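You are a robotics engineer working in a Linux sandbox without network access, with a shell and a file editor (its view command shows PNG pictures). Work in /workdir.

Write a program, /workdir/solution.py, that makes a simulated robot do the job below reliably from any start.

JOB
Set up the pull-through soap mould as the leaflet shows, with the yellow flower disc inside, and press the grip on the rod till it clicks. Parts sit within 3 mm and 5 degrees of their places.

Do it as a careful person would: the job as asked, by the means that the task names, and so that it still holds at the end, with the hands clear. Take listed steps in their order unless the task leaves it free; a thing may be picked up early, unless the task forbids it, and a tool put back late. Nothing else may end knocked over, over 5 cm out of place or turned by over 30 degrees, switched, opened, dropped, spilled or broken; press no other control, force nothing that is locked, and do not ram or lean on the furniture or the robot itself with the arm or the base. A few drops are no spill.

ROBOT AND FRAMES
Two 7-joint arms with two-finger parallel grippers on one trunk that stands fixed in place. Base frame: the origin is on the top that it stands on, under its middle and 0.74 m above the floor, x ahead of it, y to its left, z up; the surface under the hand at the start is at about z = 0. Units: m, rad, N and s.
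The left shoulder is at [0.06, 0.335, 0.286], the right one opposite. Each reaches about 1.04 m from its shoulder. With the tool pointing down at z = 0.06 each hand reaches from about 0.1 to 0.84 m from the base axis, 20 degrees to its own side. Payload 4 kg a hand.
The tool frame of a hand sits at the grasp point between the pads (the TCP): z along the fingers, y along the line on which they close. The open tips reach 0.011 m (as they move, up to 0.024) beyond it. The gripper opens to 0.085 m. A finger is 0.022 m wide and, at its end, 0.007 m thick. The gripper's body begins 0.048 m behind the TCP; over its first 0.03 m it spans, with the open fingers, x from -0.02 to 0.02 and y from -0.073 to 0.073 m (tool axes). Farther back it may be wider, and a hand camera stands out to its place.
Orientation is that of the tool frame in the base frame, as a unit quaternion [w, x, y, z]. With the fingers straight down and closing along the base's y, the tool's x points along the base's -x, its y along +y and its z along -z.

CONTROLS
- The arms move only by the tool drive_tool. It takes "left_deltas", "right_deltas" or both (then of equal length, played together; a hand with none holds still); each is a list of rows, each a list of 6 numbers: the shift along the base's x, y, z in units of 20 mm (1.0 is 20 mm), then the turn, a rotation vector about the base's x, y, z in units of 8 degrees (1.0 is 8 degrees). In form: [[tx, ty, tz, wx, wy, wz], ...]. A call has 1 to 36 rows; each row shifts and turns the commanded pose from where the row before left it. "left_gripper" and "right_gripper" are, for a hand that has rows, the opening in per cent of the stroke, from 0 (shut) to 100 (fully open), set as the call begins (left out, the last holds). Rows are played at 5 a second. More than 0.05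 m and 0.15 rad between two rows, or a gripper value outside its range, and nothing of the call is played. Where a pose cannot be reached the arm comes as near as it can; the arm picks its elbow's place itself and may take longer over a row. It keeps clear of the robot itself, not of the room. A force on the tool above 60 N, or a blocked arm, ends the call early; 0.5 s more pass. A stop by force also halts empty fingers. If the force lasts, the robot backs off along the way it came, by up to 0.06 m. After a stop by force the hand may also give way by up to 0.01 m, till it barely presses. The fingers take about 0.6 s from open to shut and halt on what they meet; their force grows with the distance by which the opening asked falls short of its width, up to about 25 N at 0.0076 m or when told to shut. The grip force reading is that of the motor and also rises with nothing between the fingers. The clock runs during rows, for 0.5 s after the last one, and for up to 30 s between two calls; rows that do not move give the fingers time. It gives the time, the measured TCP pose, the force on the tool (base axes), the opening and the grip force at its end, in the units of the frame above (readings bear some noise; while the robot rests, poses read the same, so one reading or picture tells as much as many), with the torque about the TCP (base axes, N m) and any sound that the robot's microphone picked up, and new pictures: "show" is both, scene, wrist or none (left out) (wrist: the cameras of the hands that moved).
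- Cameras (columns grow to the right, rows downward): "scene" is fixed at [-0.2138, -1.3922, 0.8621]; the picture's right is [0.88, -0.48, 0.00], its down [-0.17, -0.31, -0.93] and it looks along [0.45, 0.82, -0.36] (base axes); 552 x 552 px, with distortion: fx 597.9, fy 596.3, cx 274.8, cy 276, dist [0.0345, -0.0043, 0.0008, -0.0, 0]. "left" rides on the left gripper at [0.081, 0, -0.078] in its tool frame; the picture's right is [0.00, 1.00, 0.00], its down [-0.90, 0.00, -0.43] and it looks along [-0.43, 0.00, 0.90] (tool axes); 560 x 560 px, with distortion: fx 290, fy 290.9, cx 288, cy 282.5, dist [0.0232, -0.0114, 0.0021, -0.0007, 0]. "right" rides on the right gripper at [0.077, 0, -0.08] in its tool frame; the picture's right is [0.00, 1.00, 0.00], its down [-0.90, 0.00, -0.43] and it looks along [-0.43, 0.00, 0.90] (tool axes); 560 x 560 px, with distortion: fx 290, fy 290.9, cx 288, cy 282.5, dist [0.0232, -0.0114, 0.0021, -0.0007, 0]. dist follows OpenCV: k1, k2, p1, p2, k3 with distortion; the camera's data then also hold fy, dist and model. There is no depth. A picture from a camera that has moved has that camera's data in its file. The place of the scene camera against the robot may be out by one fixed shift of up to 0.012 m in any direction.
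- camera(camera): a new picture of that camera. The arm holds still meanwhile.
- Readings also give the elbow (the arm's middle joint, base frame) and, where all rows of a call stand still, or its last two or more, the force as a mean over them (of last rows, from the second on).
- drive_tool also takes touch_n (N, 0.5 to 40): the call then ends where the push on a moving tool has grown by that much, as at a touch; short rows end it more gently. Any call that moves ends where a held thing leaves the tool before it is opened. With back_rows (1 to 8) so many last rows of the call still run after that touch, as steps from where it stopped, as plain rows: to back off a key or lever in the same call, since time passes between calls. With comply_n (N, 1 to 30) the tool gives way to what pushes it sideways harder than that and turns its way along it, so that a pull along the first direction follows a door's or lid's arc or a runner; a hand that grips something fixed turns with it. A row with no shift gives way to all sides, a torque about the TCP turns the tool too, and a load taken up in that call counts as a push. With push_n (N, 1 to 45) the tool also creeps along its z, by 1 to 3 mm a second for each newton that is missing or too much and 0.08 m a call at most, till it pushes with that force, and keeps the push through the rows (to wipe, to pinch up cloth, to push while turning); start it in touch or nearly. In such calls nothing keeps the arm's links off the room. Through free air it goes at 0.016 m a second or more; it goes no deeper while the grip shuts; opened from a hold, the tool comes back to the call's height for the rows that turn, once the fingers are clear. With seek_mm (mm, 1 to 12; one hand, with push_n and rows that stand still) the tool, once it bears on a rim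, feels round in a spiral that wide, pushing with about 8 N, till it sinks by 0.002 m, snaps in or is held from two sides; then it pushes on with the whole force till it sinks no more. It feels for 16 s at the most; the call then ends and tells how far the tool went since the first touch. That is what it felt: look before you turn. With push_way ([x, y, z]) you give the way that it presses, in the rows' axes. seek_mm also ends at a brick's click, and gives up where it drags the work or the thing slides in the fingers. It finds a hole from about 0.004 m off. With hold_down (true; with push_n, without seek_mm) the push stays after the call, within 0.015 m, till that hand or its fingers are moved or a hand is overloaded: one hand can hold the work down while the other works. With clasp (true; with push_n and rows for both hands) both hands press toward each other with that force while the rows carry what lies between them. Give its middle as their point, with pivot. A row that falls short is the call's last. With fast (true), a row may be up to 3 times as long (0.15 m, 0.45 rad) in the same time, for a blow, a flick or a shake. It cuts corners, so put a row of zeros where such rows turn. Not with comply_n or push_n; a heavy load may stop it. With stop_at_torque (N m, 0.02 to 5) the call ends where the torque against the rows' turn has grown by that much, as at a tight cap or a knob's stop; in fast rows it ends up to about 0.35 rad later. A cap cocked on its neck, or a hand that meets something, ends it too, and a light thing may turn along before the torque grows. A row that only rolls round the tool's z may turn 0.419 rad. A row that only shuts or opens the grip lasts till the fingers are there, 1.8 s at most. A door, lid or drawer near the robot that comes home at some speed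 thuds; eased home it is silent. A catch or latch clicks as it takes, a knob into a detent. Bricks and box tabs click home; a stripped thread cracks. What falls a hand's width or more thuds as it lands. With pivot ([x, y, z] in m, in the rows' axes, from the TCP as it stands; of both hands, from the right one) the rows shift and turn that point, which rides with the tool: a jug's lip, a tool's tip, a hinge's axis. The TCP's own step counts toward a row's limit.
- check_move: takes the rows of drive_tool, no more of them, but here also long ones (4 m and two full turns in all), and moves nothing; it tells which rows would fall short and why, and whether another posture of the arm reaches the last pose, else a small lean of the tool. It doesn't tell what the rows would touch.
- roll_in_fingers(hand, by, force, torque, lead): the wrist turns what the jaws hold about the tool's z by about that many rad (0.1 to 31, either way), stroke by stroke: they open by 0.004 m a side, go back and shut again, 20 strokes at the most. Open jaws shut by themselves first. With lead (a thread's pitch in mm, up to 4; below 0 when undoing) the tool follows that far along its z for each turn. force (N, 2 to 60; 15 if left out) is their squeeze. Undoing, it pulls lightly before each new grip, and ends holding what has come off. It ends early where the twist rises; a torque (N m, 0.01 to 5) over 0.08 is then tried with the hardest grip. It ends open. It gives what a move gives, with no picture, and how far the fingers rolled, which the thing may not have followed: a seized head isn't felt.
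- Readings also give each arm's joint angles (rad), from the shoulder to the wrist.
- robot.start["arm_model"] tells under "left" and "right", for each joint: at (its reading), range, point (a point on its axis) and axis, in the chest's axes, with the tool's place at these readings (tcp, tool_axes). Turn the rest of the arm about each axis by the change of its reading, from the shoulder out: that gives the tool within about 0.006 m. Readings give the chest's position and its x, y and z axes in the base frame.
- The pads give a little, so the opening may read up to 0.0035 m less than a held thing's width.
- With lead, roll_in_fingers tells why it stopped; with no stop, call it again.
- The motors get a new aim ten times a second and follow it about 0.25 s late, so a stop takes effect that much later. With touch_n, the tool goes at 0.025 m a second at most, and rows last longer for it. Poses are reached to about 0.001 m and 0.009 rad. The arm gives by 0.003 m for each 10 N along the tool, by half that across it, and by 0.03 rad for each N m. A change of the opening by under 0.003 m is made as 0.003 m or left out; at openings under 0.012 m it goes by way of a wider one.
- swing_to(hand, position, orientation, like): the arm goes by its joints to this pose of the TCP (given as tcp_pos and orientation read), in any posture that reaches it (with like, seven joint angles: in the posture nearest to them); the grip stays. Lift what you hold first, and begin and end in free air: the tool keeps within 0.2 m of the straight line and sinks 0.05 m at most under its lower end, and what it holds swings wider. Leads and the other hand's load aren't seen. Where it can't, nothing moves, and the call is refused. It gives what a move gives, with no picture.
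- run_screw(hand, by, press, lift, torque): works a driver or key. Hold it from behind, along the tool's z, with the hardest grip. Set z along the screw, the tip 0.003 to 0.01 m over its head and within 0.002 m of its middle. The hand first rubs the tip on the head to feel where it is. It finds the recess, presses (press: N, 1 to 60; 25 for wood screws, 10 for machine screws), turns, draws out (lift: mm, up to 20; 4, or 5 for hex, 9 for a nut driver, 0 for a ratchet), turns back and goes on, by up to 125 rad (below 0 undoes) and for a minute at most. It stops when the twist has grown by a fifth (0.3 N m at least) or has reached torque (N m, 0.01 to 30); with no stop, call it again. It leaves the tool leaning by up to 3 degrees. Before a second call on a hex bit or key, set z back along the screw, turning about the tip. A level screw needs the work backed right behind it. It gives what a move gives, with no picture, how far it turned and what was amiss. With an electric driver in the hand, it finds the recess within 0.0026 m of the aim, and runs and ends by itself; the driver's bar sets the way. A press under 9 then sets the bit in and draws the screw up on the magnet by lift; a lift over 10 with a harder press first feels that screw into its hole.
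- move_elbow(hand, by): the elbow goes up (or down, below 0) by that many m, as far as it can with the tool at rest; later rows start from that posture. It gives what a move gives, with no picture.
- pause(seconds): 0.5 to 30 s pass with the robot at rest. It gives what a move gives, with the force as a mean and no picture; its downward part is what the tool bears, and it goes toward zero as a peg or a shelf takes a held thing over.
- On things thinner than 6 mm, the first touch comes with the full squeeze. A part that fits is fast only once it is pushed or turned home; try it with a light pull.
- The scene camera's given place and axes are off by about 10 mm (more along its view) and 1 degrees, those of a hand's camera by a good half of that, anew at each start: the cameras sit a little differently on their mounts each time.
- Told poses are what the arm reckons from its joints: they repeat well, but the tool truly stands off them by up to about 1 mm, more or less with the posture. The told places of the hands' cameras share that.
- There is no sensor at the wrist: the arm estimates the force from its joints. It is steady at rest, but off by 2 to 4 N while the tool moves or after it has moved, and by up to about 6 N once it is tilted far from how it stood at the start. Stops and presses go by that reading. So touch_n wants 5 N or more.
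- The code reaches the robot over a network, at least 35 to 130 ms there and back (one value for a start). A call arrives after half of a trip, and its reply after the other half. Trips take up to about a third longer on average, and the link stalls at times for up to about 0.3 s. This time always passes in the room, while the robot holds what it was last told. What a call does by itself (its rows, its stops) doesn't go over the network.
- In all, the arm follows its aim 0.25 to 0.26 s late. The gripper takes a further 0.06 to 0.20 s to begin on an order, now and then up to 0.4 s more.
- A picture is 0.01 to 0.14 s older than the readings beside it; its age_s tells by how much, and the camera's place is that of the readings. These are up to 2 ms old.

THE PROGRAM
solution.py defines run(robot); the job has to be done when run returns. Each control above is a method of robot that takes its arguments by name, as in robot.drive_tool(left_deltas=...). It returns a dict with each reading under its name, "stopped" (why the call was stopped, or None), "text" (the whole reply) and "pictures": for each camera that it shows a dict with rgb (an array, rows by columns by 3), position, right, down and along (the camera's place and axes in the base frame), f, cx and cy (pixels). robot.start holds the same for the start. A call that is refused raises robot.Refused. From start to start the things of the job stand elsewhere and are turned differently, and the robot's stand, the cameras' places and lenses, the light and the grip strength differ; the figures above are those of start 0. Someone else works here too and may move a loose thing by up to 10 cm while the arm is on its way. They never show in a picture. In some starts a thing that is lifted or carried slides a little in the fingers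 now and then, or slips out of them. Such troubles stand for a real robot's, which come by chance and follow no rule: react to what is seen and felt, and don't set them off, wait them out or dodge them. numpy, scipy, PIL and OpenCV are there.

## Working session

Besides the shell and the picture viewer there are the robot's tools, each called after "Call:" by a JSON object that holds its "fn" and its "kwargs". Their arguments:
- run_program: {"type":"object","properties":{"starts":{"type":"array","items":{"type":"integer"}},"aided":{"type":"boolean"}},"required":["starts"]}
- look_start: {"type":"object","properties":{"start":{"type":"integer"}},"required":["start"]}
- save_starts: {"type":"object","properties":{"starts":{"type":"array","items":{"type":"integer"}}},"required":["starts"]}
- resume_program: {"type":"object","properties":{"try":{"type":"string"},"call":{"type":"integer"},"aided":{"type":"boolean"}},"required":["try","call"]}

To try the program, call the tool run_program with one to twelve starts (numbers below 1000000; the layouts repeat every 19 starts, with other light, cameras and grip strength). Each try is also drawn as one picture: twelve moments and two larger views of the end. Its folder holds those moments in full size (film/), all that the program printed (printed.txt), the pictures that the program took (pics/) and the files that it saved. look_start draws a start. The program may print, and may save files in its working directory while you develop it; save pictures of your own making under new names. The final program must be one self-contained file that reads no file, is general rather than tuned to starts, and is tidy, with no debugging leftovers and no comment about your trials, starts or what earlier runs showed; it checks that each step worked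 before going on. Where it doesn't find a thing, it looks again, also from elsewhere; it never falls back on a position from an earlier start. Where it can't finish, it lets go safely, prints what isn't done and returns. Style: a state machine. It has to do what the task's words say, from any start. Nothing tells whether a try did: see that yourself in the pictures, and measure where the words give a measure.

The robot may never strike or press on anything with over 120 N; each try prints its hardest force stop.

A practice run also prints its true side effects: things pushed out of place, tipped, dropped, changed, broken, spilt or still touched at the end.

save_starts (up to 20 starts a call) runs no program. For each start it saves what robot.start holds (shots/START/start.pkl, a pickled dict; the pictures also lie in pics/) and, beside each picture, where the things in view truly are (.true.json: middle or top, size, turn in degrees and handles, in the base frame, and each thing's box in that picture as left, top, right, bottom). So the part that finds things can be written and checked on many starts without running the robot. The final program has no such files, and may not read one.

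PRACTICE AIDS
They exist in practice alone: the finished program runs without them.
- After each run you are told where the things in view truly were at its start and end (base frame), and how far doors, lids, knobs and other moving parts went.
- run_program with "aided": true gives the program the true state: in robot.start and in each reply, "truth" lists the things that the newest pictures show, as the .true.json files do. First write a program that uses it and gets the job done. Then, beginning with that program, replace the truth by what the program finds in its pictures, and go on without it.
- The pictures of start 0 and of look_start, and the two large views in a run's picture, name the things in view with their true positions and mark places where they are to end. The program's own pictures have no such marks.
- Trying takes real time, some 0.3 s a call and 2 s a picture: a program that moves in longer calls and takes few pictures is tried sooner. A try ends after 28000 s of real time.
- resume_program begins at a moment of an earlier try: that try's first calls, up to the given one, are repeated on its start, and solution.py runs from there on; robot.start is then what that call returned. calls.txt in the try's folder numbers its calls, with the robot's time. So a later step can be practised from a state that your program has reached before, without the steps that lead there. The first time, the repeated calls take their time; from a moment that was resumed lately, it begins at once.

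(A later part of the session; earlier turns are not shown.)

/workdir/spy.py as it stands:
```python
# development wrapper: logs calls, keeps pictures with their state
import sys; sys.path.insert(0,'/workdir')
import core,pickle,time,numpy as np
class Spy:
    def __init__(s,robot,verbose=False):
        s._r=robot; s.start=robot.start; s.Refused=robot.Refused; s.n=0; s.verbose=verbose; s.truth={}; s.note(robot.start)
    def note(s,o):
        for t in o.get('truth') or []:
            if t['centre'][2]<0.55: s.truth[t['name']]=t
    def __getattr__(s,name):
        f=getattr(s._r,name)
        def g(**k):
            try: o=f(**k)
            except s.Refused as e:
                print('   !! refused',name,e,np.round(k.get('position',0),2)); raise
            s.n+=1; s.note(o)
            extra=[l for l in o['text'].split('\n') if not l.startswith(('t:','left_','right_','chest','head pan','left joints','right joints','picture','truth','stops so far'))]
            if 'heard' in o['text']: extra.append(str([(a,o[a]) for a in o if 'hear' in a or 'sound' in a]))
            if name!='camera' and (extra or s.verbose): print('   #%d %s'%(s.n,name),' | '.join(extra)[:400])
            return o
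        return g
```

```bash
cd /workdir && sed -n 1,290p src/h_job.py
```

```text
# ----------------------------------------------------------------------------
# The parts
# ----------------------------------------------------------------------------

class Part:
    """How a part is held and where it goes; lengths are given in mm and angles in degrees.

    Its seat is a height in the foot's frame, and it is lined up with each of
    the guides on its way there. The fingers can close on each of the holds
    (width, lower end, upper end). For seating they take the first, with their
    lowest corner at the height low, and each of the leans, best first, tilts
    the hand off the part's axis, with the camera below (+) or above (-). It is
    let go so far over its seat as drop says. A tight part is then pressed home:
    press gives the fingers' opening, and the height at which their tips bear
    on it.
    """

    def __init__(self, seat, guides, holds, low, leans, drop=0, press=None):
        self.seat, self.guides, self.leans = seat * MM, guides, leans
        self.holds, self.low, self.drop = np.array(holds) * MM, low * MM, drop * MM
        self.press = press and (press[0] * MM, press[1] * MM)

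    def grasp(self, lean):
        """The tool's pose in the part's frame."""
        axes = leaning(0, lean)
        return pinch(self.holds[0][0], self.low - BITE * axes[2, 2] + 0.011 * abs(axes[2, 0]), lean)


PARTS = {
    "cap": Part(26, ("foot",), [(57, 0, 28)], 16, (0, -15, 15, -30, 30), press=(12, 7)),
    "rod": Part(30, ("cap",), [(6, 70, 140), (6, 20, 60), (6, 50, 90), (6, 120, 160)], 100, (-58, -65, -72, 58, -80, -90)),
    "disc": Part(34, ("rod",), [(15, 3, 17), (43, 0, 3)], 4.5, (38, 43), drop=22),
    "pipe": Part(34, ("rod", "cap"), [(50, 0, 120), (50, 0, 50), (50, 70, 120)], 80, (-60, 45, 55, -70, -80), press=(41, 120)),
    "collar": Part(142.3, ("rod", "pipe"), [(57, 0, 17)], 2.5, (28, 35, 42), press=(26, 17)),
    "spout": Part(145.3, ("rod", "collar"), [(56, 38, 47), (20, 0, 14)], 31, (0, -15, 15, -30, 30, -45, 45), press=(18, 22)),
    "grip": Part(205, ("rod",), [(22, 12, 21)], 8, (0, -15, 15, -30, 30), press=(0, 25)),
}
TIGHT = ("cap", "pipe")
TURNS = np.array([pose(axes=about("z", azimuth)) for azimuth in range(0, 360, 15)])
RING = np.array([heading(azimuth) for azimuth in range(0, 360, 60)])
BITE = 0.013        # how far behind their tips the pads close on a part
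SPARES = (0.024, 0.01)  # how much wider than a part the fingers open on their way to it, at best and at least
GAP = 0.012         # how far a part stands over a guide while both are looked at
SEEN = 0.27         # the share of a thing's edges that has to be found
LEANS_AT_BENCH = (-55, 42)
FLUSH = 0.0015      # how proud of its seat a part may stand without being pressed
PATIENCE = 9        # how many troubles one part may give

Plan = collections.namedtuple("Plan", "hand width opening runs options")


def pinch(width, height, lean, bite=BITE):
    """The tool pose, in a part's frame, with which the pads close on its axis at this height."""
    axes = leaning(0, lean)
    return pose(height * UP - axes[:, 2] * (fingertip(width) - bite), axes)


def lifted(poses, heights):
    """Runs through the poses raised by each of the heights."""
    runs = np.repeat(poses[:, None], len(heights), axis=1)
    runs[..., 2, 3] += heights
    return runs


def backed(tools, by):
    return tools @ pose(-UP * by)


def slides(hand):
    """Poses to which the load may have slid and turned between the pads, the unchanged one first."""
    reach = np.linalg.norm(apply(hand.grasp, hand.load.shape.skin), axis=1).max()
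    return [hand.pose @ pose((0.008 * x, 0, 0.008 * z), rotation([0, turn * min(0.01 / reach, 0.2), 0])) @ hand.grasp
            for x, z, turn in itertools.product((0, -1, 1), (0, -1, 1), (0, -1, 1))]


def leanings(place):
    """Poses of the rod with its head there, upright at first, and then leaning as far as the pipe lets it."""
    return [pose(place, about("z", azimuth) @ about("y", 2 * step))
            for step in range(5) for azimuth in np.linspace(0, 360, max(5 * step, 1), endpoint=False)]


# ----------------------------------------------------------------------------
# Taking and placing
# ----------------------------------------------------------------------------

class Bench(Cell):
    """Plans and moves for taking things and putting them somewhere; the stack names the parts in the mould."""

    def __init__(self, robot):
        super().__init__(robot)
        self.stack, self.hand, self.name = [], None, None

    @property
    def part(self):
        return PARTS[self.name]

    @property
    def foot(self):
        return self.things["foot"]

    def refit(self, bodies, views, reaches=(5, 3, 2, 2)):
        fit(bodies, views, reaches, self.things.values(), play=1.5 * MM)

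    def confirm(self, body):
        if body.support < SEEN:
            raise Missing(body.name, "is not where it was")

    def over_mould(self, body):
        return "foot" in self.things and norm((body.middle - self.foot.place)[:2]) < 0.025

    def track_rod(self, views):
        """Fit the rod that stands in the cap."""
        rod = self.things["rod"].expect((1.5, 1.5, 1), (1.5, 1.5, 1))
        trials = leanings(self.foot.at(PARTS["rod"].seat))
        fit_among(rod, trials if "pipe" in self.stack + [self.name] else trials[:6], views, self.things.values())

    def track_load(self, views):
        """Fit the part in the hand, which may have slid."""
        hand, body = self.hand, self.hand.load
        body.expect((5, 2, 5), (1, 10, 2), hand.pose[:3, :3])
        fit_among(body, slides(hand), views, self.things.values())

    def view_mould(self, hand):
        """Look at the mould from two sides, and fit the foot, the rod and the top part; gives the views."""
        def restack():
            for name in self.stack:
                self.things[name].pose = lined_up(self.things[name], foot.at(PARTS[name].seat), foot.axis)

        foot, body = self.foot, self.things[self.stack[-1]]
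        rod = [self.things["rod"]] if "rod" in self.stack[:-1] and body.name != "grip" else []
        shown = [foot, body] + rod
        restack()
        points = np.vstack([apply(thing.pose, thing.shape.skin[::7]) for thing in shown])
        self.make_room(hand)
        views = self.look_around(hand, shown, points, (35, 45) if body.name == "disc" else (50, 65))
        self.refit([foot.expect((3, 3, 1), (0.3, 0.3, 3))], views, (7, 5, 3, 2))
        self.confirm(foot)
        restack()
        if rod:
            self.track_rod(views)
        trials = [shifted(body.pose, foot.axis * proud) for proud in np.arange(0, 0.025, 0.004)]
        fit_among(body.expect((2, 2, 4), (1, 1, 3)), trials, views, self.things.values())
        self.refit(shown, views, (2, 2))
        return views

    def placings(self, hand, grasp):
        """The runs of tool poses that take the part, held like this, down to its seat; and the arm's options."""
        part, guide = self.part, self.things[self.part.guides[0]]
        seated = self.foot.pose @ pose(UP * (part.seat + part.drop)) @ TURNS @ grasp
        rise = guide.at(guide.shape.height + 0.025)[2] - self.foot.at(part.seat + part.drop)[2]
        runs = np.concatenate([lifted(seated, np.linspace(rise, 0, 4)), backed(seated, 0.07)[:, None]], axis=1)
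        obstacles = self.obstacles(hand, [self.things[self.name]], other_arm=False, margin=MM / 2)
        space = Space(hand.kinematics, obstacles, hand_points(min(part.holds[0][0] + 0.014, STROKE), 0.012))
        crossing = np.maximum(hand.outward * seated[:, 1, 2] + 0.5 * np.hypot(*seated[:, :2, 2].T), 0)
        return runs, space.options(runs, 4 * crossing + 0.4 * (1 - hand.outward * seated[:, 1, 0]))

    def reaching(self, hand, body, tools, width, opening, costs):
        """The plan for coming down, with the fingers so far open, to one of these grasps on the body."""
        points = np.vstack([hand_points(opening, 0.012), hand_points(width, 0.012)])
        neighbours = [solid for thing in self.things.values() if thing is not body for solid in solids(thing)]
        costs = costs + 200 * np.maximum(0.02 - clearance(neighbours, tools, points), 0) + 10 * tools[:, 2, 1] ** 2
        rise = 0.07
        if "rod" in self.stack and self.over_mould(body):
            rise = max(rise, self.things["rod"].at(0.21)[2] - body.lowest)
        runs = lifted(tools, (rise, 0.03, 0))
        space = Space(hand.kinematics, self.obstacles(hand, [body], other_arm=False, margin=MM / 2), points)
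        return Plan(hand, width, opening, runs, space.options(runs, costs))

    def gripping(self, hand, body, tools, hold, spare, costs):
        """The plan for those of these grasps that, raised off the bench, still have the hold well between the pads."""
        width, low, high = hold
        opening = min(width + spare, STROKE)
        shut, wide = hand_points(width, 0.012), hand_points(opening, 0.012)
        ground = [room(self.leaflet.pose)[0], fixtures(self.board.pose)[0]]
        tools, first = tools.copy(), tools[:, 2, 3]
        for _ in range(2):
            tools[:, 2, 3] += np.maximum(0.0012 - clearance(ground, tools, np.vstack([shut, wide])), 0)
        line = (body.at(np.arange(low + MM / 2, high, MM)[:, None]) - tools[:, None, :3, 3]) @ tools[:, :3, :3]
        held = ((np.abs(line[..., 0]) < 0.009) & (np.abs(line[..., 1]) < 0.003)
                & (line[..., 2] < fingertip(width) - 0.0025))
        good = (held.sum(axis=1) >= min(4, held.shape[1])) & (clearance(solids(body), tools, shut) > -0.002)
        for run in lifted(tools, (0, 0.015, 0.03)).transpose(1, 0, 2, 3):
            good &= clearance(solids(body), run, wide) > MM
        return self.reaching(hand, body, tools[good], width, opening, (costs + 120 * (tools[:, 2, 3] - first))[good])

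    def plans_to_seat(self, hand, spare):
        """Plans for grasps with which the part can go on to its seat."""
        part, body = self.part, self.things[self.name]
        ends = [body.pose] + [body.pose @ pose(UP * body.shape.height, about("x", 180))] * (self.name == "pipe")
        for rank, lean in enumerate(part.leans):
            tools = np.vstack([end @ TURNS @ part.grasp(lean) for end in ends])
            plan = self.gripping(hand, body, tools, part.holds[0], spare, 0.5 * rank)
            onward = plan.options and self.placings(hand, part.grasp(lean))[1][:100]
            if onward:
                costs, _, postures = columns(onward)
                yield plan._replace(options=[
                    option._replace(cost=option.cost + (costs + effort(postures - option.posture)).min())
                    for option in plan.options])

    def plans_to_turn(self, hand, spare):
        """Plans for any grasps, the better the more upright they let the part be put down."""
        body = self.things[self.name]
        leans = np.arange(-180, 180, 15)
        tilts = np.repeat(np.abs(leans - np.clip(leans, *LEANS_AT_BENCH)), len(TURNS))
        for hold, (bite, cost) in itertools.product(self.part.holds, ((BITE, 0), (BITE / 3, 2))):
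            tools = np.vstack([body.pose @ TURNS @ pinch(hold[0], hold[1:].mean(), lean, bite) for lean in leans])
            downward = tools[:, 2, 2] < -0.5
            plan = self.gripping(hand, body, tools[downward], hold, spare, cost + tilts[downward] / 10)
            if plan.options:
                yield plan

    def take(self, body, plans):
        """Close a hand on the body by the best of the plans, looking at it all the way down."""
        plans = [plan for plan in plans if plan.options]
        if not plans:
            raise Missing(body.name, "cannot be taken by either hand")
        costs = [min(option.cost for option in plan.options) + self.doubt * RANDOM.random() for plan in plans]
        hand, width, opening, runs, options = plans[np.argmin(costs)]
        self.hand = hand
        self.make_room(hand)
        hand.set_fingers(opening)
        start, _, tool = runs[self.travel(hand, options).index]
        rise, hand.way_out = start[2, 3] - tool[2, 3], [hand.pose]
        for height in (0.03, 0.004, 0):
            middle, axis, view = body.middle, body.axis, self.look(hand)
            self.refit([body.expect((5, 5, 0.3), (0.3, 0.3, 3))], [view], (9, 5, 3, 2, 2))
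            self.confirm(body)
            tool = pose(body.middle, swing(axis, body.axis)) @ shifted(tool, -middle)
            if hand.drive(shifted(tool, UP * height), touch_n=12):
                if height:
                    raise Missing(body.name, "could not be reached")
                hand.drive(shifted(hand.pose, UP * MM))
        hand.set_fingers(0)
        if abs(hand.opening - width) > 0.004:
            hand.set_fingers(opening)
            raise Missing(body.name, "did not come between the fingers")
        hand.load, hand.grasp = body, inverse(hand.pose) @ body.pose
        hand.way_out = [shifted(hand.pose, UP * rise)]

    def let_go(self, way_out):
        hand = self.hand
        hand.load, hand.way_out = None, [way_out]
        hand.set_fingers(hand.opening + 0.015)
        hand.withdraw()
        hand.set_fingers(STROKE)

    def free_spots(self, hand):
        """Places on the board or the bench that lie well away from the board's edge and from all things."""
        spots = np.mgrid[0.22:0.4:0.02, -0.3:0.52:0.02, 0:1].reshape(3, -1).T
        inside = (self.board.shape.plate[1, :2] - np.abs(apply(inverse(self.board.pose), spots)[:, :2])).min(axis=1)
        spots[inside > 0, 2] = BOARD_TOP
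        things = fixtures(self.board.pose)[1:] + standing_things(self.leaflet.pose) + [
            solid for body in self.things.values() if body is not hand.load for solid in solids(body)]
        around = np.min([solid.distance(spots + UP * up) for solid in things for up in (0.01, 0.1)], axis=0)
        merit = np.minimum(np.minimum(around, 2 * np.abs(inside)), 0.11) - 0.05 * np.abs(spots[:, 1] - 0.1 - 0.1 * hand.outward)
        chosen = []
        for spot in spots[np.argsort(-merit + 0.01 * self.doubt * RANDOM.random(len(spots)))]:
            if len(chosen) < 4 and all(norm(spot - other) > 0.06 for other in chosen):
                chosen.append(spot)
        return chosen

    def put_down(self):
        """Set the load on a free spot: a long thing lying, any other as near upright as the hand can turn it."""
        hand, body = self.hand, self.hand.load
        rest = 90 if body.shape.height > 0.1 else 0
        points = hand_points(min(hand.opening + 0.015, STROKE), 0.012)
        tools, costs = [], []
        for (rank, spot), azimuth, lean in itertools.product(
                enumerate(self.free_spots(hand)), range(0, 360, 30), np.linspace(*LEANS_AT_BENCH, 13)):
            tool = pose(axes=leaning(azimuth, lean))
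            skin = apply(tool @ hand.grasp, body.shape.skin)
            fall = max(skin[:, 2].min() - apply(tool, points)[:, 2].min() + 0.003, MM)
            tools.append(shifted(tool, spot + UP * fall - [*skin[:, :2].mean(axis=0), skin[:, 2].min()]))
            costs.append(abs(angle((tool @ hand.grasp)[:3, 2], UP) - rest) / 6 + 200 * fall + 0.7 * rank)
        runs = lifted(np.array(tools), (0.07, 0.03, 0))
        self.make_room(hand)
        space = Space(hand.kinematics, self.obstacles(hand, margin=0.01), points)
        start, _, end = runs[self.travel(hand, space.options(runs, np.array(costs))).index]
        hand.way_out = [start]
        hand.drive(end, touch_n=8)
        self.let_go(start)
        self.forget(body.name)


# ----------------------------------------------------------------------------
# The job
# ----------------------------------------------------------------------------
```

```bash
cd /workdir && sed -n 291,560p src/h_job.py
```

```text
class Job(Bench):
    """A state machine: each state is a method that gives the next one.

    Checked tells whether the top part of the stack was seen in its place, and doubt counts the troubles since
    the stack last grew to a new height.
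    """

    def __init__(self, robot):
        super().__init__(robot)
        self.checked, self.presses, self.misses, self.height = True, 0, 0, 0
        self.levelled, self.swept = False, []

    def run(self, state=None):
        state = state or self.orient
        while state:
            try:
                state = state()
            except Trouble as trouble:
                print(f"{state.__name__} ({self.name}): {trouble}")
                if isinstance(trouble, Missing):
                    self.miss(trouble.name)
                self.doubt += 1
                state = self.recover if self.doubt <= PATIENCE and self.board and self.leaflet else self.give_up

    @property
    def due(self):
        return next((name for name in PARTS if name not in self.stack), None)

    @property
    def unlatched(self):
        """Whether the grip is on the rod without having clicked."""
        return "grip" in self.stack and not any(hand.clicks for hand in self.hands)

    def stack_up(self):
        self.stack.append(self.due)
        self.checked, self.presses, self.misses = False, 0, 0

    def miss(self, name):
        """Have a thing looked for: first in the mould, if that is where it was."""
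        if name == "foot" or name in self.stack:
            self.checked = False
        if name == self.due and self.over_mould(self.things[name]):
            self.stack_up()
        elif name not in self.stack:
            self.forget(name)

    def loose(self):
        """The names of the things that lie about."""
        held = [hand.load.name for hand in self.hands if hand.load]
        return [name for name in THINGS if name not in self.stack + held]

    def orient(self):
        """Find the board, the leaflet and the things."""
        if not self.find_sheets():
            raise Trouble("the kit is nowhere to be seen")
        self.calibrate(self.survey())
        return self.choose

    def choose(self):
        """Decide on the next step."""
        for name in ("foot", self.due):
            if name and name not in self.things:
                self.forget(name)
        if self.lost:
            return self.search
        if self.stack and not self.checked:
            return self.inspect
        self.name = self.due
        if self.due is None:
            return self.finish
        load = self.hand and self.hand.load
        if not self.stack and self.foot.tilt > (3 if self.levelled else 1):
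            return self.set_aside if load else self.level_foot
        if load:
            return self.carry if load.name == self.due else self.set_aside
        return self.fetch

    def search(self):
        """Look for the first of the lost things."""
        name = self.lost[0]
        views = self.look_for(name)
        self.lost.remove(name)
        if name not in self.things:
            raise Trouble(f"the {name} is nowhere to be seen")
        self.review(views, [other for other in self.loose() if other != name])
        return self.choose

    def level_foot(self):
        """Lift the foot by the wall of its socket, and set it as far onto the board as there is room."""
        foot, board = self.foot, self.board
        shifts = np.mgrid[-0.045:0.046:0.003, -0.045:0.046:0.003, 0:1].reshape(3, -1).T
        shifts = shifts[np.linalg.norm(shifts, axis=1) < 0.046]
        inside = (board.shape.plate[1, :2] - np.abs(apply(inverse(board.pose), foot.place + shifts)[:, :2])).min(axis=1)
        flat = lined_up(foot, [*foot.place[:2], BOARD_TOP], UP)
        things = fixtures(board.pose)[1:] + [s for body in self.things.values() if body is not foot for s in solids(body)]
        room_left = clearance(things, np.array([shifted(flat, shift) for shift in shifts]), foot.shape.skin)
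        cost = np.linalg.norm(shifts, axis=1) + 3 * np.maximum(0.04 - inside, 0) + 2 * np.maximum(0.02 - room_left, 0)
        flat = shifted(flat, shifts[np.argmin(cost + (room_left < 0.004))])
        tools = foot.pose @ TURNS @ pose((0, 0.0352, 0.028 + fingertip(0.014)), leaning(0, 0))
        tools = np.vstack([tools, tools @ pose(axes=about("z", 180))])
        self.take(foot, [self.reaching(hand, foot, tools, 0.014, 0.036, 100 * tools[:, 2, 3]) for hand in self.hands])
        hand = self.hand
        for where in (lined_up(foot, [*foot.place[:2], BOARD_TOP + 0.012], UP), shifted(flat, UP * 0.012)):
            hand.drive(hand.bringing(where), pace=0.005)
        hand.drive(hand.bringing(flat), pace=0.003)
        self.let_go(backed(hand.pose, 0.07))
        views = self.look_around(hand, [foot], apply(foot.pose, foot.shape.skin[::7]), (30, 45))
        self.refit([foot.expect((8, 8, 2), (2, 2, 8))], views, (12, 8, 5, 3, 2, 2))
        self.confirm(foot)
        self.levelled = True
        if foot.tilt > 3:
            raise Trouble("the foot does not stand level")
        return self.choose

    def fetch(self):
        """Take the next part and lift it, in order to seat it if it lies so that it can be."""
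        body = self.things[self.name]
        for spare, planner in itertools.product(SPARES, (self.plans_to_seat, self.plans_to_turn)):
            plans = [plan for hand in self.hands for plan in planner(hand, spare)]
            if plans:
                break
        self.take(body, plans)
        hand = self.hand
        if self.name == "pipe" and inverse(hand.grasp)[2, 3] < body.shape.height / 2:
            hand.grasp = hand.grasp @ pose(UP * body.shape.height, about("x", 180))
        hand.withdraw()
        return self.carry if planner == self.plans_to_seat else self.set_aside

    def set_aside(self):
        """Put the load down, to be taken anew."""
        self.put_down()
        self.doubt += 1
        return self.recover if self.doubt <= PATIENCE else self.give_up

    def carry(self):
        """Bring the part over the mould."""
        hand = self.hand
        runs, options = self.placings(hand, inverse(hand.grasp))
        if not options:
            return self.set_aside
        self.make_room(hand)
        run = runs[self.travel(hand, options).index]
        postures = [hand.posture[None]]
        for tool in run:
            postures.append(hand.kinematics.follow(postures[-1], tool[None])[0])
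        hand.way_out, self.swept = [hand.pose], hand.bulk(np.vstack(postures[2:]))
        return self.aim

    def aim(self):
        """Line the part up with one guide after the other, as the other hand sees them."""
        hand, body, axis = self.hand, self.hand.load, self.foot.axis
        for guide in (self.things[name] for name in self.part.guides):
            top = guide.shape.height
            if guide.name != self.part.guides[0]:
                hand.lower(guide, [top + GAP], axis)
            points = np.vstack([apply(thing.pose, RING * min(thing.shape.radius, 0.02) + UP * height)
                                for thing, height in ((body, 0), (body, 0.015), (guide, top), (guide, top - 0.015))])
            views = self.look_around(self.other(hand), [body, guide], points, (55, 70), self.swept)
            self.track_load(views + [self.look(hand)])
            if guide.name == "rod":
                self.track_rod(views)
            else:
                self.refit([guide.expect((3, 3, 1), (0.3, 0.3, 3))], views, (7, 5, 3))
            self.refit([body, guide], views, (2, 2))
            self.confirm(guide)
            if body.support < SEEN:
                raise Trouble(f"the {body.name} cannot be made out in the hand")
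            hand.grasp = inverse(hand.pose) @ body.pose
            hand.lower(guide, top + np.array([0.01, 0.007, 0.004, 0.001]), guide.axis if self.name == "disc" else axis)
        return self.seat

    def seat(self):
        """Take the part down to its seat, as far as it goes with a light push, and let go if it has gone in."""
        hand, part, foot = self.hand, self.part, self.foot
        body, guide = hand.load, self.things[part.guides[-1]]
        top, end = guide.shape.height, part.seat + part.drop - foot.axis @ (guide.place - foot.place)
        for each in self.hands:
            each.clicks = 0
        hand.lower(guide, np.arange(top - 0.004, end + 0.02, -0.04) if part.drop else [], guide.axis)
        goal = shifted(hand.pose, guide.at(end - (0.004 if part.press else 0.001)) - body.place)
        touched = hand.drive(goal, pace=0.004, touch_n=12 if part.press else 8)
        proud = foot.axis @ (body.place - guide.at(end))
        print("   touch", touched, "proud", round(1000 * proud, 1), hand.reading("force"))
        if touched and proud > (top - end - 0.0025 if part.press else 0.002):
            raise Trouble(f"the {body.name} caught on the {guide.name}")
        self.stack_up()
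        body.pose = lined_up(body, guide.at(end) + foot.axis * (max(proud, 0) - part.drop), foot.axis)
        self.let_go(backed(hand.pose, 0.07))
        return self.press if self.name in TIGHT or part.press and proud > FLUSH or self.unlatched else self.inspect

    def press(self):
        """Press the top part home with the fingertips, harder each time."""
        hand, body, foot = self.hand, self.things[self.name], self.foot
        opening, height = self.part.press
        proud = max(foot.axis @ (body.place - foot.place) - self.part.seat, 0)
        home = pose(body.at(height) - foot.axis * proud, foot.pose[:3, :3]) @ pose(UP * fingertip(opening), leaning(0, 0))
        runs = lifted(home @ TURNS, (0.09, 0.045, proud + 0.003))
        self.make_room(hand)
        hand.set_fingers(opening)
        obstacles = self.obstacles(hand, [foot] + [self.things[name] for name in self.stack])
        space = Space(hand.kinematics, obstacles, hand.points(pitch=0.012))
        run = runs[self.travel(hand, space.options(runs)).index]
        hand.way_out = [hand.pose]
        for above in (0.006, 0):
            if hand.drive(shifted(run[-1], UP * above), touch_n=10):
                hand.drive(shifted(hand.pose, UP * 0.004))
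                break
        hand.push(home[2, 3], HARDEST if self.unlatched else 20 + 10 * self.presses)
        self.presses += 1
        hand.withdraw()
        hand.set_fingers(STROKE)
        return self.inspect

    def inspect(self):
        """Check where the top part sits; if it is twice seen to be wrong, it has to be put in anew."""
        self.name = self.stack[-1]
        body, holding = self.things[self.name], self.hand.load is not None
        views = self.view_mould(self.other(self.hand) if holding else self.hand)
        offset = apply(inverse(self.foot.pose), body.place) - UP * self.part.seat
        tilt, seen = angle(body.axis, self.foot.axis), body.support > SEEN
        print("RESULT", self.name, np.round(offset * 1000, 1), round(tilt, 1))
        if seen and (offset[2] > FLUSH or tilt > 2 or self.unlatched) and self.part.press and self.presses < 3 and not holding:
            return self.press
        if not seen or norm(offset) > 0.003 or tilt > 5:
            self.misses += 1
            if self.misses > 1:
                self.stack.pop()
                self.misses, self.checked = 0, seen
                if not seen:
                    self.forget(self.name)
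            raise Trouble(f"the {self.name} " + ("does not sit in its place" if seen else "is not to be seen in the mould"))
        if len(self.stack) > self.height:
            self.height, self.doubt = len(self.stack), 0
        self.checked, self.misses = True, 0
        self.review(views, self.loose())
        return self.choose

    def recover(self):
        """Get both hands out of the way, and go on from what is known."""
        hand = self.hand or self.hands[0]
        self.rise(self.other(hand))
        self.rise(hand)
        self.make_room(hand)
        for hand in self.hands:
            if not hand.load:
                hand.set_fingers(STROKE)
        return self.choose

    def finish(self):
        self.make_room(self.hand)
        self.park(self.hand)
        print("Not done: the grip has not clicked." if self.unlatched else "The mould is set up.")

    def give_up(self):
        """Put down what is held, clear the hands away, and tell what is not done."""
        if self.hand and self.hand.load:
            with contextlib.suppress(Trouble):
                self.hand.withdraw()
                self.put_down()
        for hand in self.hands if self.board and self.leaflet else ():
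            with contextlib.suppress(Trouble):
                self.park(hand)
        done = self.stack if self.checked else self.stack[:-1]
        print("Not done: the " + ", ".join(name for name in PARTS if name not in done) + ".")


def run(robot):
    Job(robot).run()
```

View /workdir/runs/028_start75/film.png

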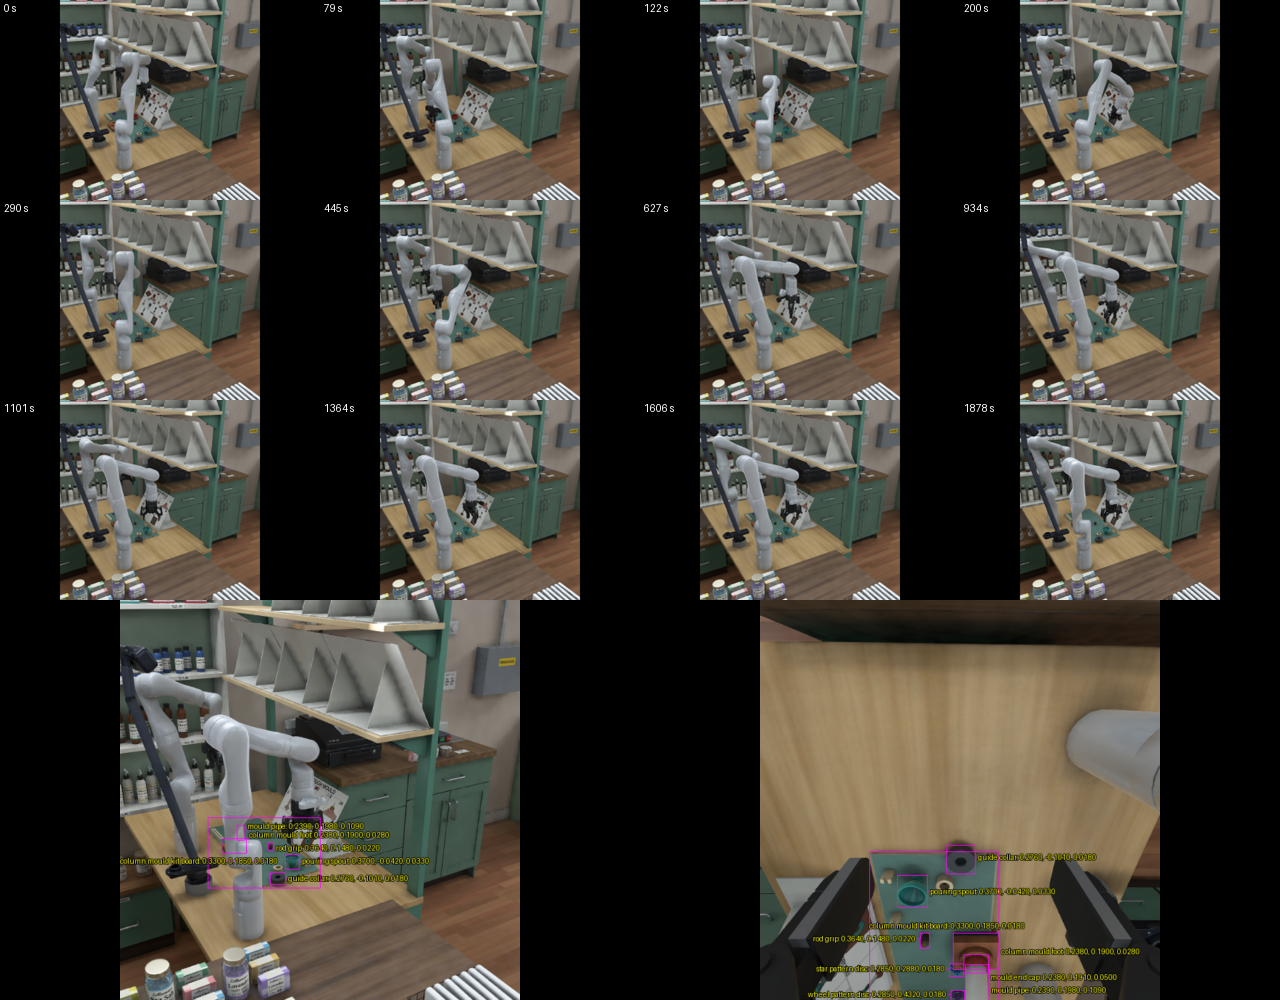

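```bash
cd /workdir && cat dbg.py | head -120 && ls runs/028_start75 | head -30 && grep -v "^   step" runs/028_start75/log.txt | cut -c1-220 | head -150
```

```text
# development hooks: overlays and state dumps
import sys; sys.path.insert(0,'/workdir')
import core
from core import *
from spy import Spy
from dv import draw,NAMES
import pickle,time,functools
np.set_printoptions(suppress=True,linewidth=200)
N=[0]
def mm(v): return (np.asarray(v)*1000).round(1).tolist()
def hook(robot,pics=True,dump=False):
    def report(tag,job,bodies,before,views):
        N[0]+=1
        s='  %s%d #%d'%(tag,N[0],robot.n)
        for b,p in zip(bodies,before):
            t=next((t for n,t in robot.truth.items() if NAMES.get(n)==b.name),None)
            s+=' | %s d%s %.1f° t%.1f s%.2f/%d'%(b.name,mm(b.middle-apply(p,UP*b.shape.height/2)),angle(b.axis,p[:3,2]),b.tilt,b.support,b.seen)
            if t: s+=' err%s T%d'%(mm(b.middle-t['centre']),t['tilt'])
        print(s.replace(', ',' '))
        if pics and tag=='fit':
            c=bodies[0].at(0.01) if len(bodies)<2 or bodies[0].name!='foot' else bodies[1].at(bodies[1].shape.height*.7)
            for i,v in enumerate(views):
                im=draw(v,list(bodies),float(np.clip(norm(v.pose[:3,3]-c)*12,1.0,3)),c,others=list(job.things.values()))
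                cv2.imwrite('fit%03d_%d.jpg'%(N[0],i),im)
            if dump: pickle.dump(dict(views=[light(v) for v in views],names=[b.name for b in bodies],before=before,things={n:b.pose for n,b in job.things.items()},truth=dict(robot.truth)),open('fit%03d.pkl'%N[0],'wb'))
    orig=Job.refit
    def refit(self,bodies,views,*a,**k):
        before=[b.pose.copy() for b in bodies]; r=orig(self,bodies,views,*a,**k); report('fit',self,bodies,before,views); return r
    Job.refit=refit
    fa=core.fit_among
    def fit_among(body,trials,views,others):
        fa(body,trials,views,others); report('among',None,[body],[trials[0]],views)
    core.fit_among=fit_among
    t0=time.time()
    for st in STATES:
        def wrap(f):
            @functools.wraps(f)
            def g(self):
                save(self,'s%04d'%robot.n,f.__name__)
                print('== %s %s %s #%d t%.0f real %.0f'%(f.__name__,self.name,self.hand and self.hand.side,robot.n,self.hands[0].readings['t'],time.time()-t0))
                return f(self)
            return g
        if hasattr(Job,st): setattr(Job,st,wrap(getattr(Job,st)))
STATES='orient search level_foot fetch carry aim seat press inspect recover finish give_up set_aside'.split()
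def light(v):
    v=copy.copy(v); v.image=v.image.astype(np.uint8); v.likenesses={}; v.tint=v.brightness=v.grid=None; v.lens=copy.copy(v.lens); return v
def heavy(v):
    v.image=v.image.astype(np.float32); logs=np.log(cv2.GaussianBlur(v.image,(0,0),0.8)+8)
    v.tint,v.brightness=logs[...,::2]-logs[...,1:2],logs.mean(axis=2); v.grid=np.mgrid[2:560:4,2:560:4][::-1].reshape(2,-1).T; return v
def save(job,name,state):
    if job.board is None: return
    own={k:v for k,v in vars(job).items() if k not in('robot','hands','things','board','leaflet','hand','choose')}
    pickle.dump(dict(things={n:b.pose for n,b in job.things.items()},board=job.board.pose,leaflet=job.leaflet.pose,own=own,state=state,hand=job.hand and job.hand.side,
        hands=[(h.lens,h.load and h.load.name,h.grasp,h.way_out) for h in job.hands],n=job.robot.n,readings={k:v for k,v in job.hands[0].readings.items() if k not in('pictures','truth')},arm_model=job.robot.start['arm_model']),open(name+'.pkl','wb'))
def load(robot,path):
    d=pickle.load(open(path,'rb')); robot.start.setdefault('arm_model',d['arm_model']); job=Job(robot); robot.n=d['n']
    job.things={n:Body(n,p) for n,p in d['things'].items()}; job.board=Body('board',d['board']); job.leaflet=Body('leaflet',d['leaflet'])
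    for h,(l,n,g,w) in zip(job.hands,d['hands']): h.lens=l; h.load=job.things.get(n); h.grasp=g; h.way_out=w
    vars(job).update(d['own']); job.hand=d['hand'] and job.hands[SIDES.index(d['hand'])]
    return job,getattr(job,d['state'])
def quiet(f):
    # keeps the log in a file so that the tool's reply stays short
    def g(robot):
        out=sys.stdout
        with open('log.txt','w',buffering=1) as sys.stdout:
            try: f(robot)
            finally: sys.stdout=out
        L=open('log.txt').read().split('\n'); print('\n'.join(l[:150] for l in L if l and not l.startswith((' ','==','RESULT'))))
    return g
calls.txt
film
film.png
fit001.pkl
fit001_0.jpg
fit002.pkl
fit002_0.jpg
fit003.pkl
fit003_0.jpg
fit004.pkl
fit004_0.jpg
fit004_1.jpg
fit005.pkl
fit005_0.jpg
fit006.pkl
fit006_0.jpg
fit007.pkl
fit007_0.jpg
fit009.pkl
fit009_0.jpg
fit009_1.jpg
fit010.pkl
fit010_0.jpg
fit010_1.jpg
fit011.pkl
fit011_0.jpg
fit011_1.jpg
fit013.pkl
fit013_0.jpg
fit013_1.jpg
== orient None None #0 t0 real 0
== level_foot cap None #23 t53 real 96
  fit1 #27 | foot d[0.4 -0.1 0.0] 0.2° t2.8 s0.69/631 err[-0.0 -0.2 0.2] T3
  fit2 #29 | foot d[0.0 0.3 0.0] 0.1° t2.8 s0.58/718 err[0.0 0.1 0.3] T3
  fit3 #31 | foot d[-0.1 0.4 0.0] 0.2° t2.6 s0.50/791 err[-0.1 0.5 0.3] T3
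  fit4 #43 | foot d[-0.8 -0.9 -1.6] 0.7° t0.2 s0.69/1316 err[-0.5 0.2 1.2] T0
== fetch cap right #43 t109 real 140
  fit5 #46 | cap d[-1.0 -0.0 0.0] 0.2° t0.2 s0.70/360 err[-0.4 0.2 0.1] T0
  fit6 #48 | cap d[-0.1 0.0 0.0] 0.0° t0.2 s0.64/450 err[-0.5 0.2 0.1] T0
  fit7 #50 | cap d[0.0 0.1 0.0] 0.1° t0.2 s0.60/528 err[-0.5 0.3 0.2] T0
== carry cap right #53 t124 real 156
== aim cap right #54 t127 real 160
  among8 #61 | cap d[0.3 -0.8 0.7] 0.3° t0.3 s0.55/844 err[-0.4 -0.4 0.2] T0
  fit9 #61 | foot d[-0.1 0.1 -0.3] 0.2° t0.1 s0.58/867 err[-0.7 0.3 0.8] T0
  fit10 #61 | cap d[-0.0 0.1 0.4] 0.1° t0.4 s0.51/319 err[-0.4 -0.3 0.6] T0 | foot d[0.1 -0.2 -0.1] 0.1° t0.2 s0.50/868 err[-0.6 0.1 0.8] T0
== seat cap right #65 t139 real 179
   touch False proud 0.5 [-1.4 -1.4  9.4]
== press cap right #69 t146 real 185
   eased [-1.1 -0.3 -0.4] [-1.3  0.3  0.2]
== inspect cap right #90 t170 real 217
  fit11 #94 | foot d[0.2 0.2 -0.2] 0.2° t0.1 s0.54/956 err[-0.4 0.3 0.6] T0
  among12 #94 | cap d[0.3 0.5 -0.2] 0.4° t0.5 s0.59/543 err[-0.0 -0.2 0.9] T0
  fit13 #94 | foot d[-0.0 -0.2 0.0] 0.0° t0.1 s0.54/958 err[-0.4 0.1 0.6] T0 | cap d[-0.3 -0.0 -0.1] 0.2° t0.5 s0.57/543 err[-0.3 -0.2 0.8] T0
RESULT cap [-0.   0.7 -0.3] 0.5
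== fetch rod right #94 t186 real 228
  fit14 #97 | rod d[-0.8 -0.6 0.0] 0.2° t89.5 s0.55/278 err[0.5 -0.8 1.1] T90
  fit15 #99 | rod d[-0.0 -0.5 -0.1] 0.1° t89.6 s0.56/322 err[0.4 -1.3 1.0] T90
  fit16 #101 | rod d[0.0 0.3 -0.3] 0.2° t89.8 s0.62/339 err[0.4 -1.1 0.7] T90
== carry rod right #104 t200 real 242
   !! refused swing_to it found no way there; nothing moved [0.24 0.18 0.22]
== aim rod right #107 t215 real 258
  among17 #113 | rod d[0.2 0.3 -0.8] 0.3° t0.3 s0.57/452 err[-0.1 -0.7 0.0] T0
  fit18 #113 | cap d[0.0 -0.2 -0.4] 0.3° t0.4 s0.68/339 err[-0.3 -0.4 0.4] T0
  fit19 #113 | rod d[-0.5 -0.1 -0.0] 0.1° t0.2 s0.63/204 err[-0.6 -0.8 0.0] T0 | cap d[0.1 0.1 0.1] 0.1° t0.5 s0.58/338 err[-0.2 -0.3 0.5] T0
== seat rod right #117 t231 real 278
   touch False proud -0.7 [-0.4 -2.2  0.3]
== inspect rod right #121 t238 real 285
  fit20 #127 | foot d[-0.1 0.4 -0.6] 0.1° t0.1 s0.57/672 err[-0.5 0.6 0.1] T0
  among21 #127 | rod d[0.1 0.2 0.1] 0.2° t0.1 s0.66/333 err[-0.3 -0.4 0.7] T0
  fit22 #127 | foot d[0.0 -0.2 0.2] 0.0° t0.1 s0.56/680 err[-0.4 0.4 0.2] T0 | rod d[-0.1 0.2 0.3] 0.0° t0.1 s0.65/335 err[-0.4 -0.2 0.9] T0
RESULT rod [0.2 0.4 0.2] 0.2
== fetch disc right #127 t257 real 300
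  fit23 #130 | disc d[0.3 0.1 0.0] 0.1° t0.1 s0.64/304 err[0.1 -0.5 -0.5] T0
  fit24 #132 | disc d[0.2 -0.0 0.0] 0.1° t0.2 s0.67/365 err[0.3 -0.5 -0.5] T0
  fit25 #134 | disc d[-0.2 0.3 0.0] 0.1° t0.3 s0.67/394 err[0.0 -0.2 -0.4] T0
== carry disc right #137 t279 real 317
== aim disc right #139 t285 real 327
  among26 #145 | disc d[-0.2 -0.2 0.4] 0.2° t0.2 s0.53/570 err[-0.7 -0.0 -0.3] T0
  among27 #145 | rod d[0.2 0.6 -0.5] 0.2° t0.2 s0.67/285 err[-0.3 -0.0 0.2] T0
  fit28 #145 | disc d[0.1 0.2 0.4] 0.4° t0.4 s0.44/270 err[-0.6 0.2 0.1] T0 | rod d[0.0 -0.0 0.3] 0.0° t0.2 s0.67/286 err[-0.2 -0.1 0.5] T0
== seat disc right #149 t306 real 353
   touch False proud -1.0 [-1.9 -1.8  0.1]
== inspect disc right #157 t321 real 371
  fit29 #163 | foot d[0.1 0.1 -0.3] 0.1° t0.1 s0.59/672 err[-0.3 0.4 -0.0] T0
  among30 #163 | rod d[0.4 0.9 0.3] 0.2° t0.2 s0.61/302 err[0.1 0.3 0.8] T0
  among31 #163 | disc d[0.6 1.0 0.9] 0.2° t0.2 s0.42/232 err[0.3 -0.6 0.8] T0
  fit32 #163 | foot d[-0.3 -0.5 -0.2] 0.0° t0.2 s0.58/677 err[-0.6 -0.1 -0.2] T0 | disc d[-0.3 -0.1 -0.5] 0.0° t0.2 s0.42/231 err[0.1 -0.7 0.3] T0 | rod d[-0.3 -0.3 0.1] 0.0° t0.2 s0.60/307 err[-0.2 0.0 0.9] T0
RESULT disc [0.6 1.4 0.5] 0.2
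== fetch pipe right #163 t336 real 383
  fit33 #167 | pipe d[-0.7 -1.9 0.0] 0.1° t0.1 s0.68/196 err[-0.2 -0.6 0.1] T0
  fit34 #169 | pipe d[0.0 -0.0 0.0] 0.0° t0.1 s0.54/259 err[-0.1 -0.7 0.1] T0
  fit35 #171 | pipe d[-0.1 -0.1 0.0] 0.1° t0.0 s0.54/343 err[-0.2 -0.8 0.1] T0
== carry pipe right #174 t360 real 404
== aim pipe right #176 t365 real 410
  among36 #184 | pipe d[-0.6 1.4 0.9] 0.4° t0.6 s0.46/627 err[0.0 0.2 1.1] T1
  among37 #184 | rod d[0.1 0.6 -0.1] 0.1° t0.1 s0.67/252 err[-0.4 -0.5 0.2] T0
  fit38 #184 | pipe d[-0.5 -0.3 -0.2] 0.2° t0.4 s0.37/285 err[-0.5 -0.1 0.9] T1 | rod d[-0.0 0.3 0.2] 0.1° t0.1 s0.65/252 err[-0.5 -0.2 0.4] T0
  among39 #197 | pipe d[0.6 0.7 -0.2] 0.3° t0.6 s0.41/587 err[-0.3 -0.3 0.2] T1
  fit40 #197 | cap d[-0.1 -0.3 -0.1] 0.1° t0.2 s0.52/208 err[-0.4 -0.9 0.3] T0
  fit41 #197 | pipe d[-0.2 0.2 -0.1] 0.2° t0.5 s0.48/237 err[-0.6 -0.1 0.1] T1 | cap d[-0.0 0.8 0.3] 0.0° t0.2 s0.50/207 err[-0.4 -0.1 0.6] T0
== seat pipe right #201 t413 real 473
   #202 drive_tool stopped in row 6 (right hand): the force on the tool changed by as much as was asked; the commanded pose now lies on the row's line, as far along as the tool got
   touch True proud 12.2 [-1.8 -2.5 -4.4]
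== press pipe right #205 t420 real 480
   #223 drive_tool stopped in row 1 (right hand): the held thing left the tool; the commanded pose is now the measured one
   #230 drive_tool stopped in row 1 (right hand): the held thing left the tool; the commanded pose is now the measured one
   eased [-1.4  0.2  3.3] [-0.6 -0.8 -0.3]
== inspect pipe right #244 t469 real 541
  fit42 #249 | foot d[-0.2 0.9 -0.2] 0.1° t0.2 s0.56/623 err[-0.8 0.8 -0.4] T0
  among43 #249 | rod d[0.3 0.5 0.4] 0.1° t0.1 s0.53/136 err[-0.5 0.3 0.5] T0
  among44 #249 | pipe d[4.6 2.3 7.5] 3.2° t3.4 s0.43/364 err[-1.0 -0.9 1.5] T6
  fit45 #249 | foot d[-0.3 -0.5 -0.1] 0.1° t0.2 s0.56/627 err[-1.1 0.3 -0.6] T0 | pipe d[-0.4 -0.3 -0.4] 0.0° t3.4 s0.44/360 err[-1.4 -1.2 1.2] T6 | rod d[-0.3 -0.2 -0.1] 0.1° t0.2 s0.59/122 err[-0.9 0.1 0.4] T0
RESULT pipe [1.2 1.6 7.3] 3.3
== press pipe right #249 t482 real 553
   eased [-0.6  0.7 -2.6] [-1.1  0.5  1.7]
== inspect pipe right #282 t523 real 608
  fit46 #287 | foot d[0.4 0.4 -0.1] 0.1° t0.2 s0.54/624 err[-0.7 0.7 -0.7] T0
  among47 #287 | rod d[1.5 2.7 0.8] 1.8° t1.8 s0.45/137 err[-0.2 -0.6 -0.4] T2
  among48 #287 | pipe d[0.9 4.6 8.2] 2.9° t2.7 s0.35/363 err[-1.5 -1.8 2.1] T6
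  fit49 #287 | foot d[-0.2 -0.6 -0.1] 0.1° t0.2 s0.55/625 err[-0.9 0.1 -0.8] T0 | pipe d[-0.7 -0.1 -0.6] 0.2° t2.9 s0.37/361 err[-2.2 -1.9 1.5] T6 | rod d[-0.4 -0.2 -0.2] 0.1° t1.7 s0.52/117 err[-0.6 -0.9 -0.6] T2
RESULT pipe [1.1 2.  7.8] 2.9
== press pipe right #287 t533 real 620
   #308 drive_tool stopped in row 1 (right hand): the held thing left the tool; the commanded pose is now the measured one
   eased [ 1.5 -3.7 -4.2] [ 0.5 -1.   0.2]
== inspect pipe right #311 t564 real 660
  fit50 #316 | foot d[0.3 0.6 0.1] 0.1° t0.3 s0.56/627 err[-0.6 0.7 -0.7] T0
  among51 #316 | rod d[0.3 2.8 0.1] 1.5° t1.5 s0.52/138 err[-0.2 -0.5 -1.1] T2
  among52 #316 | pipe d[-0.4 4.4 8.8] 2.9° t2.6 s0.31/369 err[-1.8 -3.1 2.5] T7
  fit53 #316 | foot d[-0.3 -0.6 0.1] 0.1° t0.2 s0.56/630 err[-0.9 0.1 -0.6] T0 | pipe d[-0.7 -0.4 -0.3] 0.3° t2.8 s0.34/366 err[-2.5 -3.4 2.2] T7 | rod d[-0.1 -0.2 -0.1] 0.1° t1.4 s0.56/118 err[-0.4 -0.6 -1.2] T2
RESULT pipe [1.  2.1 8.4] 3.0
inspect (pipe): the pipe does not sit in its place
== recover pipe right #316 t584 real 676
== inspect pipe right #320 t588 real 679
  fit54 #325 | foot d[0.3 0.5 -0.0] 0.0° t0.2 s0.54/622 err[-0.6 0.6 -0.6] T0
  among55 #325 | rod d[0.3 2.6 -0.7] 1.4° t1.4 s0.46/138 err[-0.2 -0.9 -1.9] T2
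  among56 #325 | pipe d[-0.1 5.1 8.2] 1.9° t1.7 s0.26/364 err[-1.4 -2.5 2.0] T7
  fit57 #325 | foot d[0.1 -1.0 0.7] 0.1° t0.1 s0.55/627 err[-0.5 -0.4 0.0] T0 | pipe d[-0.2 -0.4 0.2] 0.1° t1.7 s0.25/363 err[-1.6 -2.9 2.3] T7 | rod d[-0.0 -0.2 -0.1] 0.0° t1.3 s0.52/118 err[-0.2 -1.1 -1.9] T2
RESULT pipe [0.3 3.8 7.8] 1.8
inspect (pipe): the pipe is not to be seen in the mould
== recover pipe right #325 t598 real 689
== search pipe right #329 t602 real 692
== inspect pipe right #357 t690 real 757
  fit58 #363 | foot d[-0.0 0.9 -0.3] 0.1° t0.3 s0.52/678 err[-0.5 0.5 -0.3] T0
  among59 #363 | rod d[0.4 2.8 -0.5] 1.1° t1.1 s0.27/294 err[-0.1 -0.8 -1.2] T2
  among60 #363 | disc d[0.1 0.1 0.1] 0.0° t0.2 s0.05/206 err[-1.4 -1.5 -0.2] T2
  fit61 #363 | foot d[0.1 -0.4 0.3] 0.1° t0.2 s0.51/678 err[-0.4 0.1 0.0] T0 | disc d[-0.1 -0.1 -0.1] 0.0° t0.2 s0.05/201 err[-1.4 -1.6 -0.2] T2 | rod d[-0.1 0.1 0.0] 0.3° t1.4 s0.24/295 err[-0.2 -0.7 -1.2] T2
RESULT disc [-0.1  0.3 -0.3] 0.1
inspect (disc): the disc is not to be seen in the mould
== recover disc right #363 t707 real 771
== inspect disc right #367 t711 real 774
  fit62 #373 | foot d[0.2 0.3 -0.2] 0.1° t0.2 s0.55/607 err[-0.2 0.4 -0.2] T0
  among63 #373 | rod d[0.5 2.9 -0.1] 1.6° t1.6 s0.27/304 err[0.3 -0.6 -0.8] T2
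  among64 #373 | disc d[-0.2 -0.0 -0.1] 0.0° t0.2 s0.06/212 err[-1.3 -1.6 -0.3] T2
  fit65 #373 | foot d[-0.0 -0.2 -0.0] 0.0° t0.2 s0.55/609 err[-0.2 0.3 -0.2] T0 | disc d[0.2 0.1 0.1] 0.0° t0.2 s0.05/214 err[-1.2 -1.5 -0.2] T2 | rod d[-0.2 0.2 0.2] 0.3° t1.8 s0.25/304 err[0.1 -0.5 -0.6] T2
RESULT disc [-0.   0.2  0. ] 0.0
inspect (disc): the disc is not to be seen in the mould
== recover disc right #373 t733 real 789
== search disc right #377 t737 real 792
search (disc): the disc is nowhere to be seen
== recover disc right #429 t896 real 900
== search disc right #435 t914 real 911
search (disc): the disc is nowhere to be seen
== recover disc right #490 t1095 real 1032
== search disc right #496 t1107 real 1039
search (disc): the disc is nowhere to be seen
== recover disc right #545 t1285 real 1153
== search disc right #551 t1300 real 1162
search (disc): the disc is nowhere to be seen
== recover disc right #598 t1476 real 1270
== search disc right #605 t1489 real 1277
search (disc): the disc is nowhere to be seen
== recover disc right #659 t1670 real 1403
== search disc right #666 t1684 real 1411
search (disc): the disc is nowhere to be seen
== give_up disc right #722 t1872 real 1538
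Not done: the rod, disc, pipe, collar, spout, grip.
```

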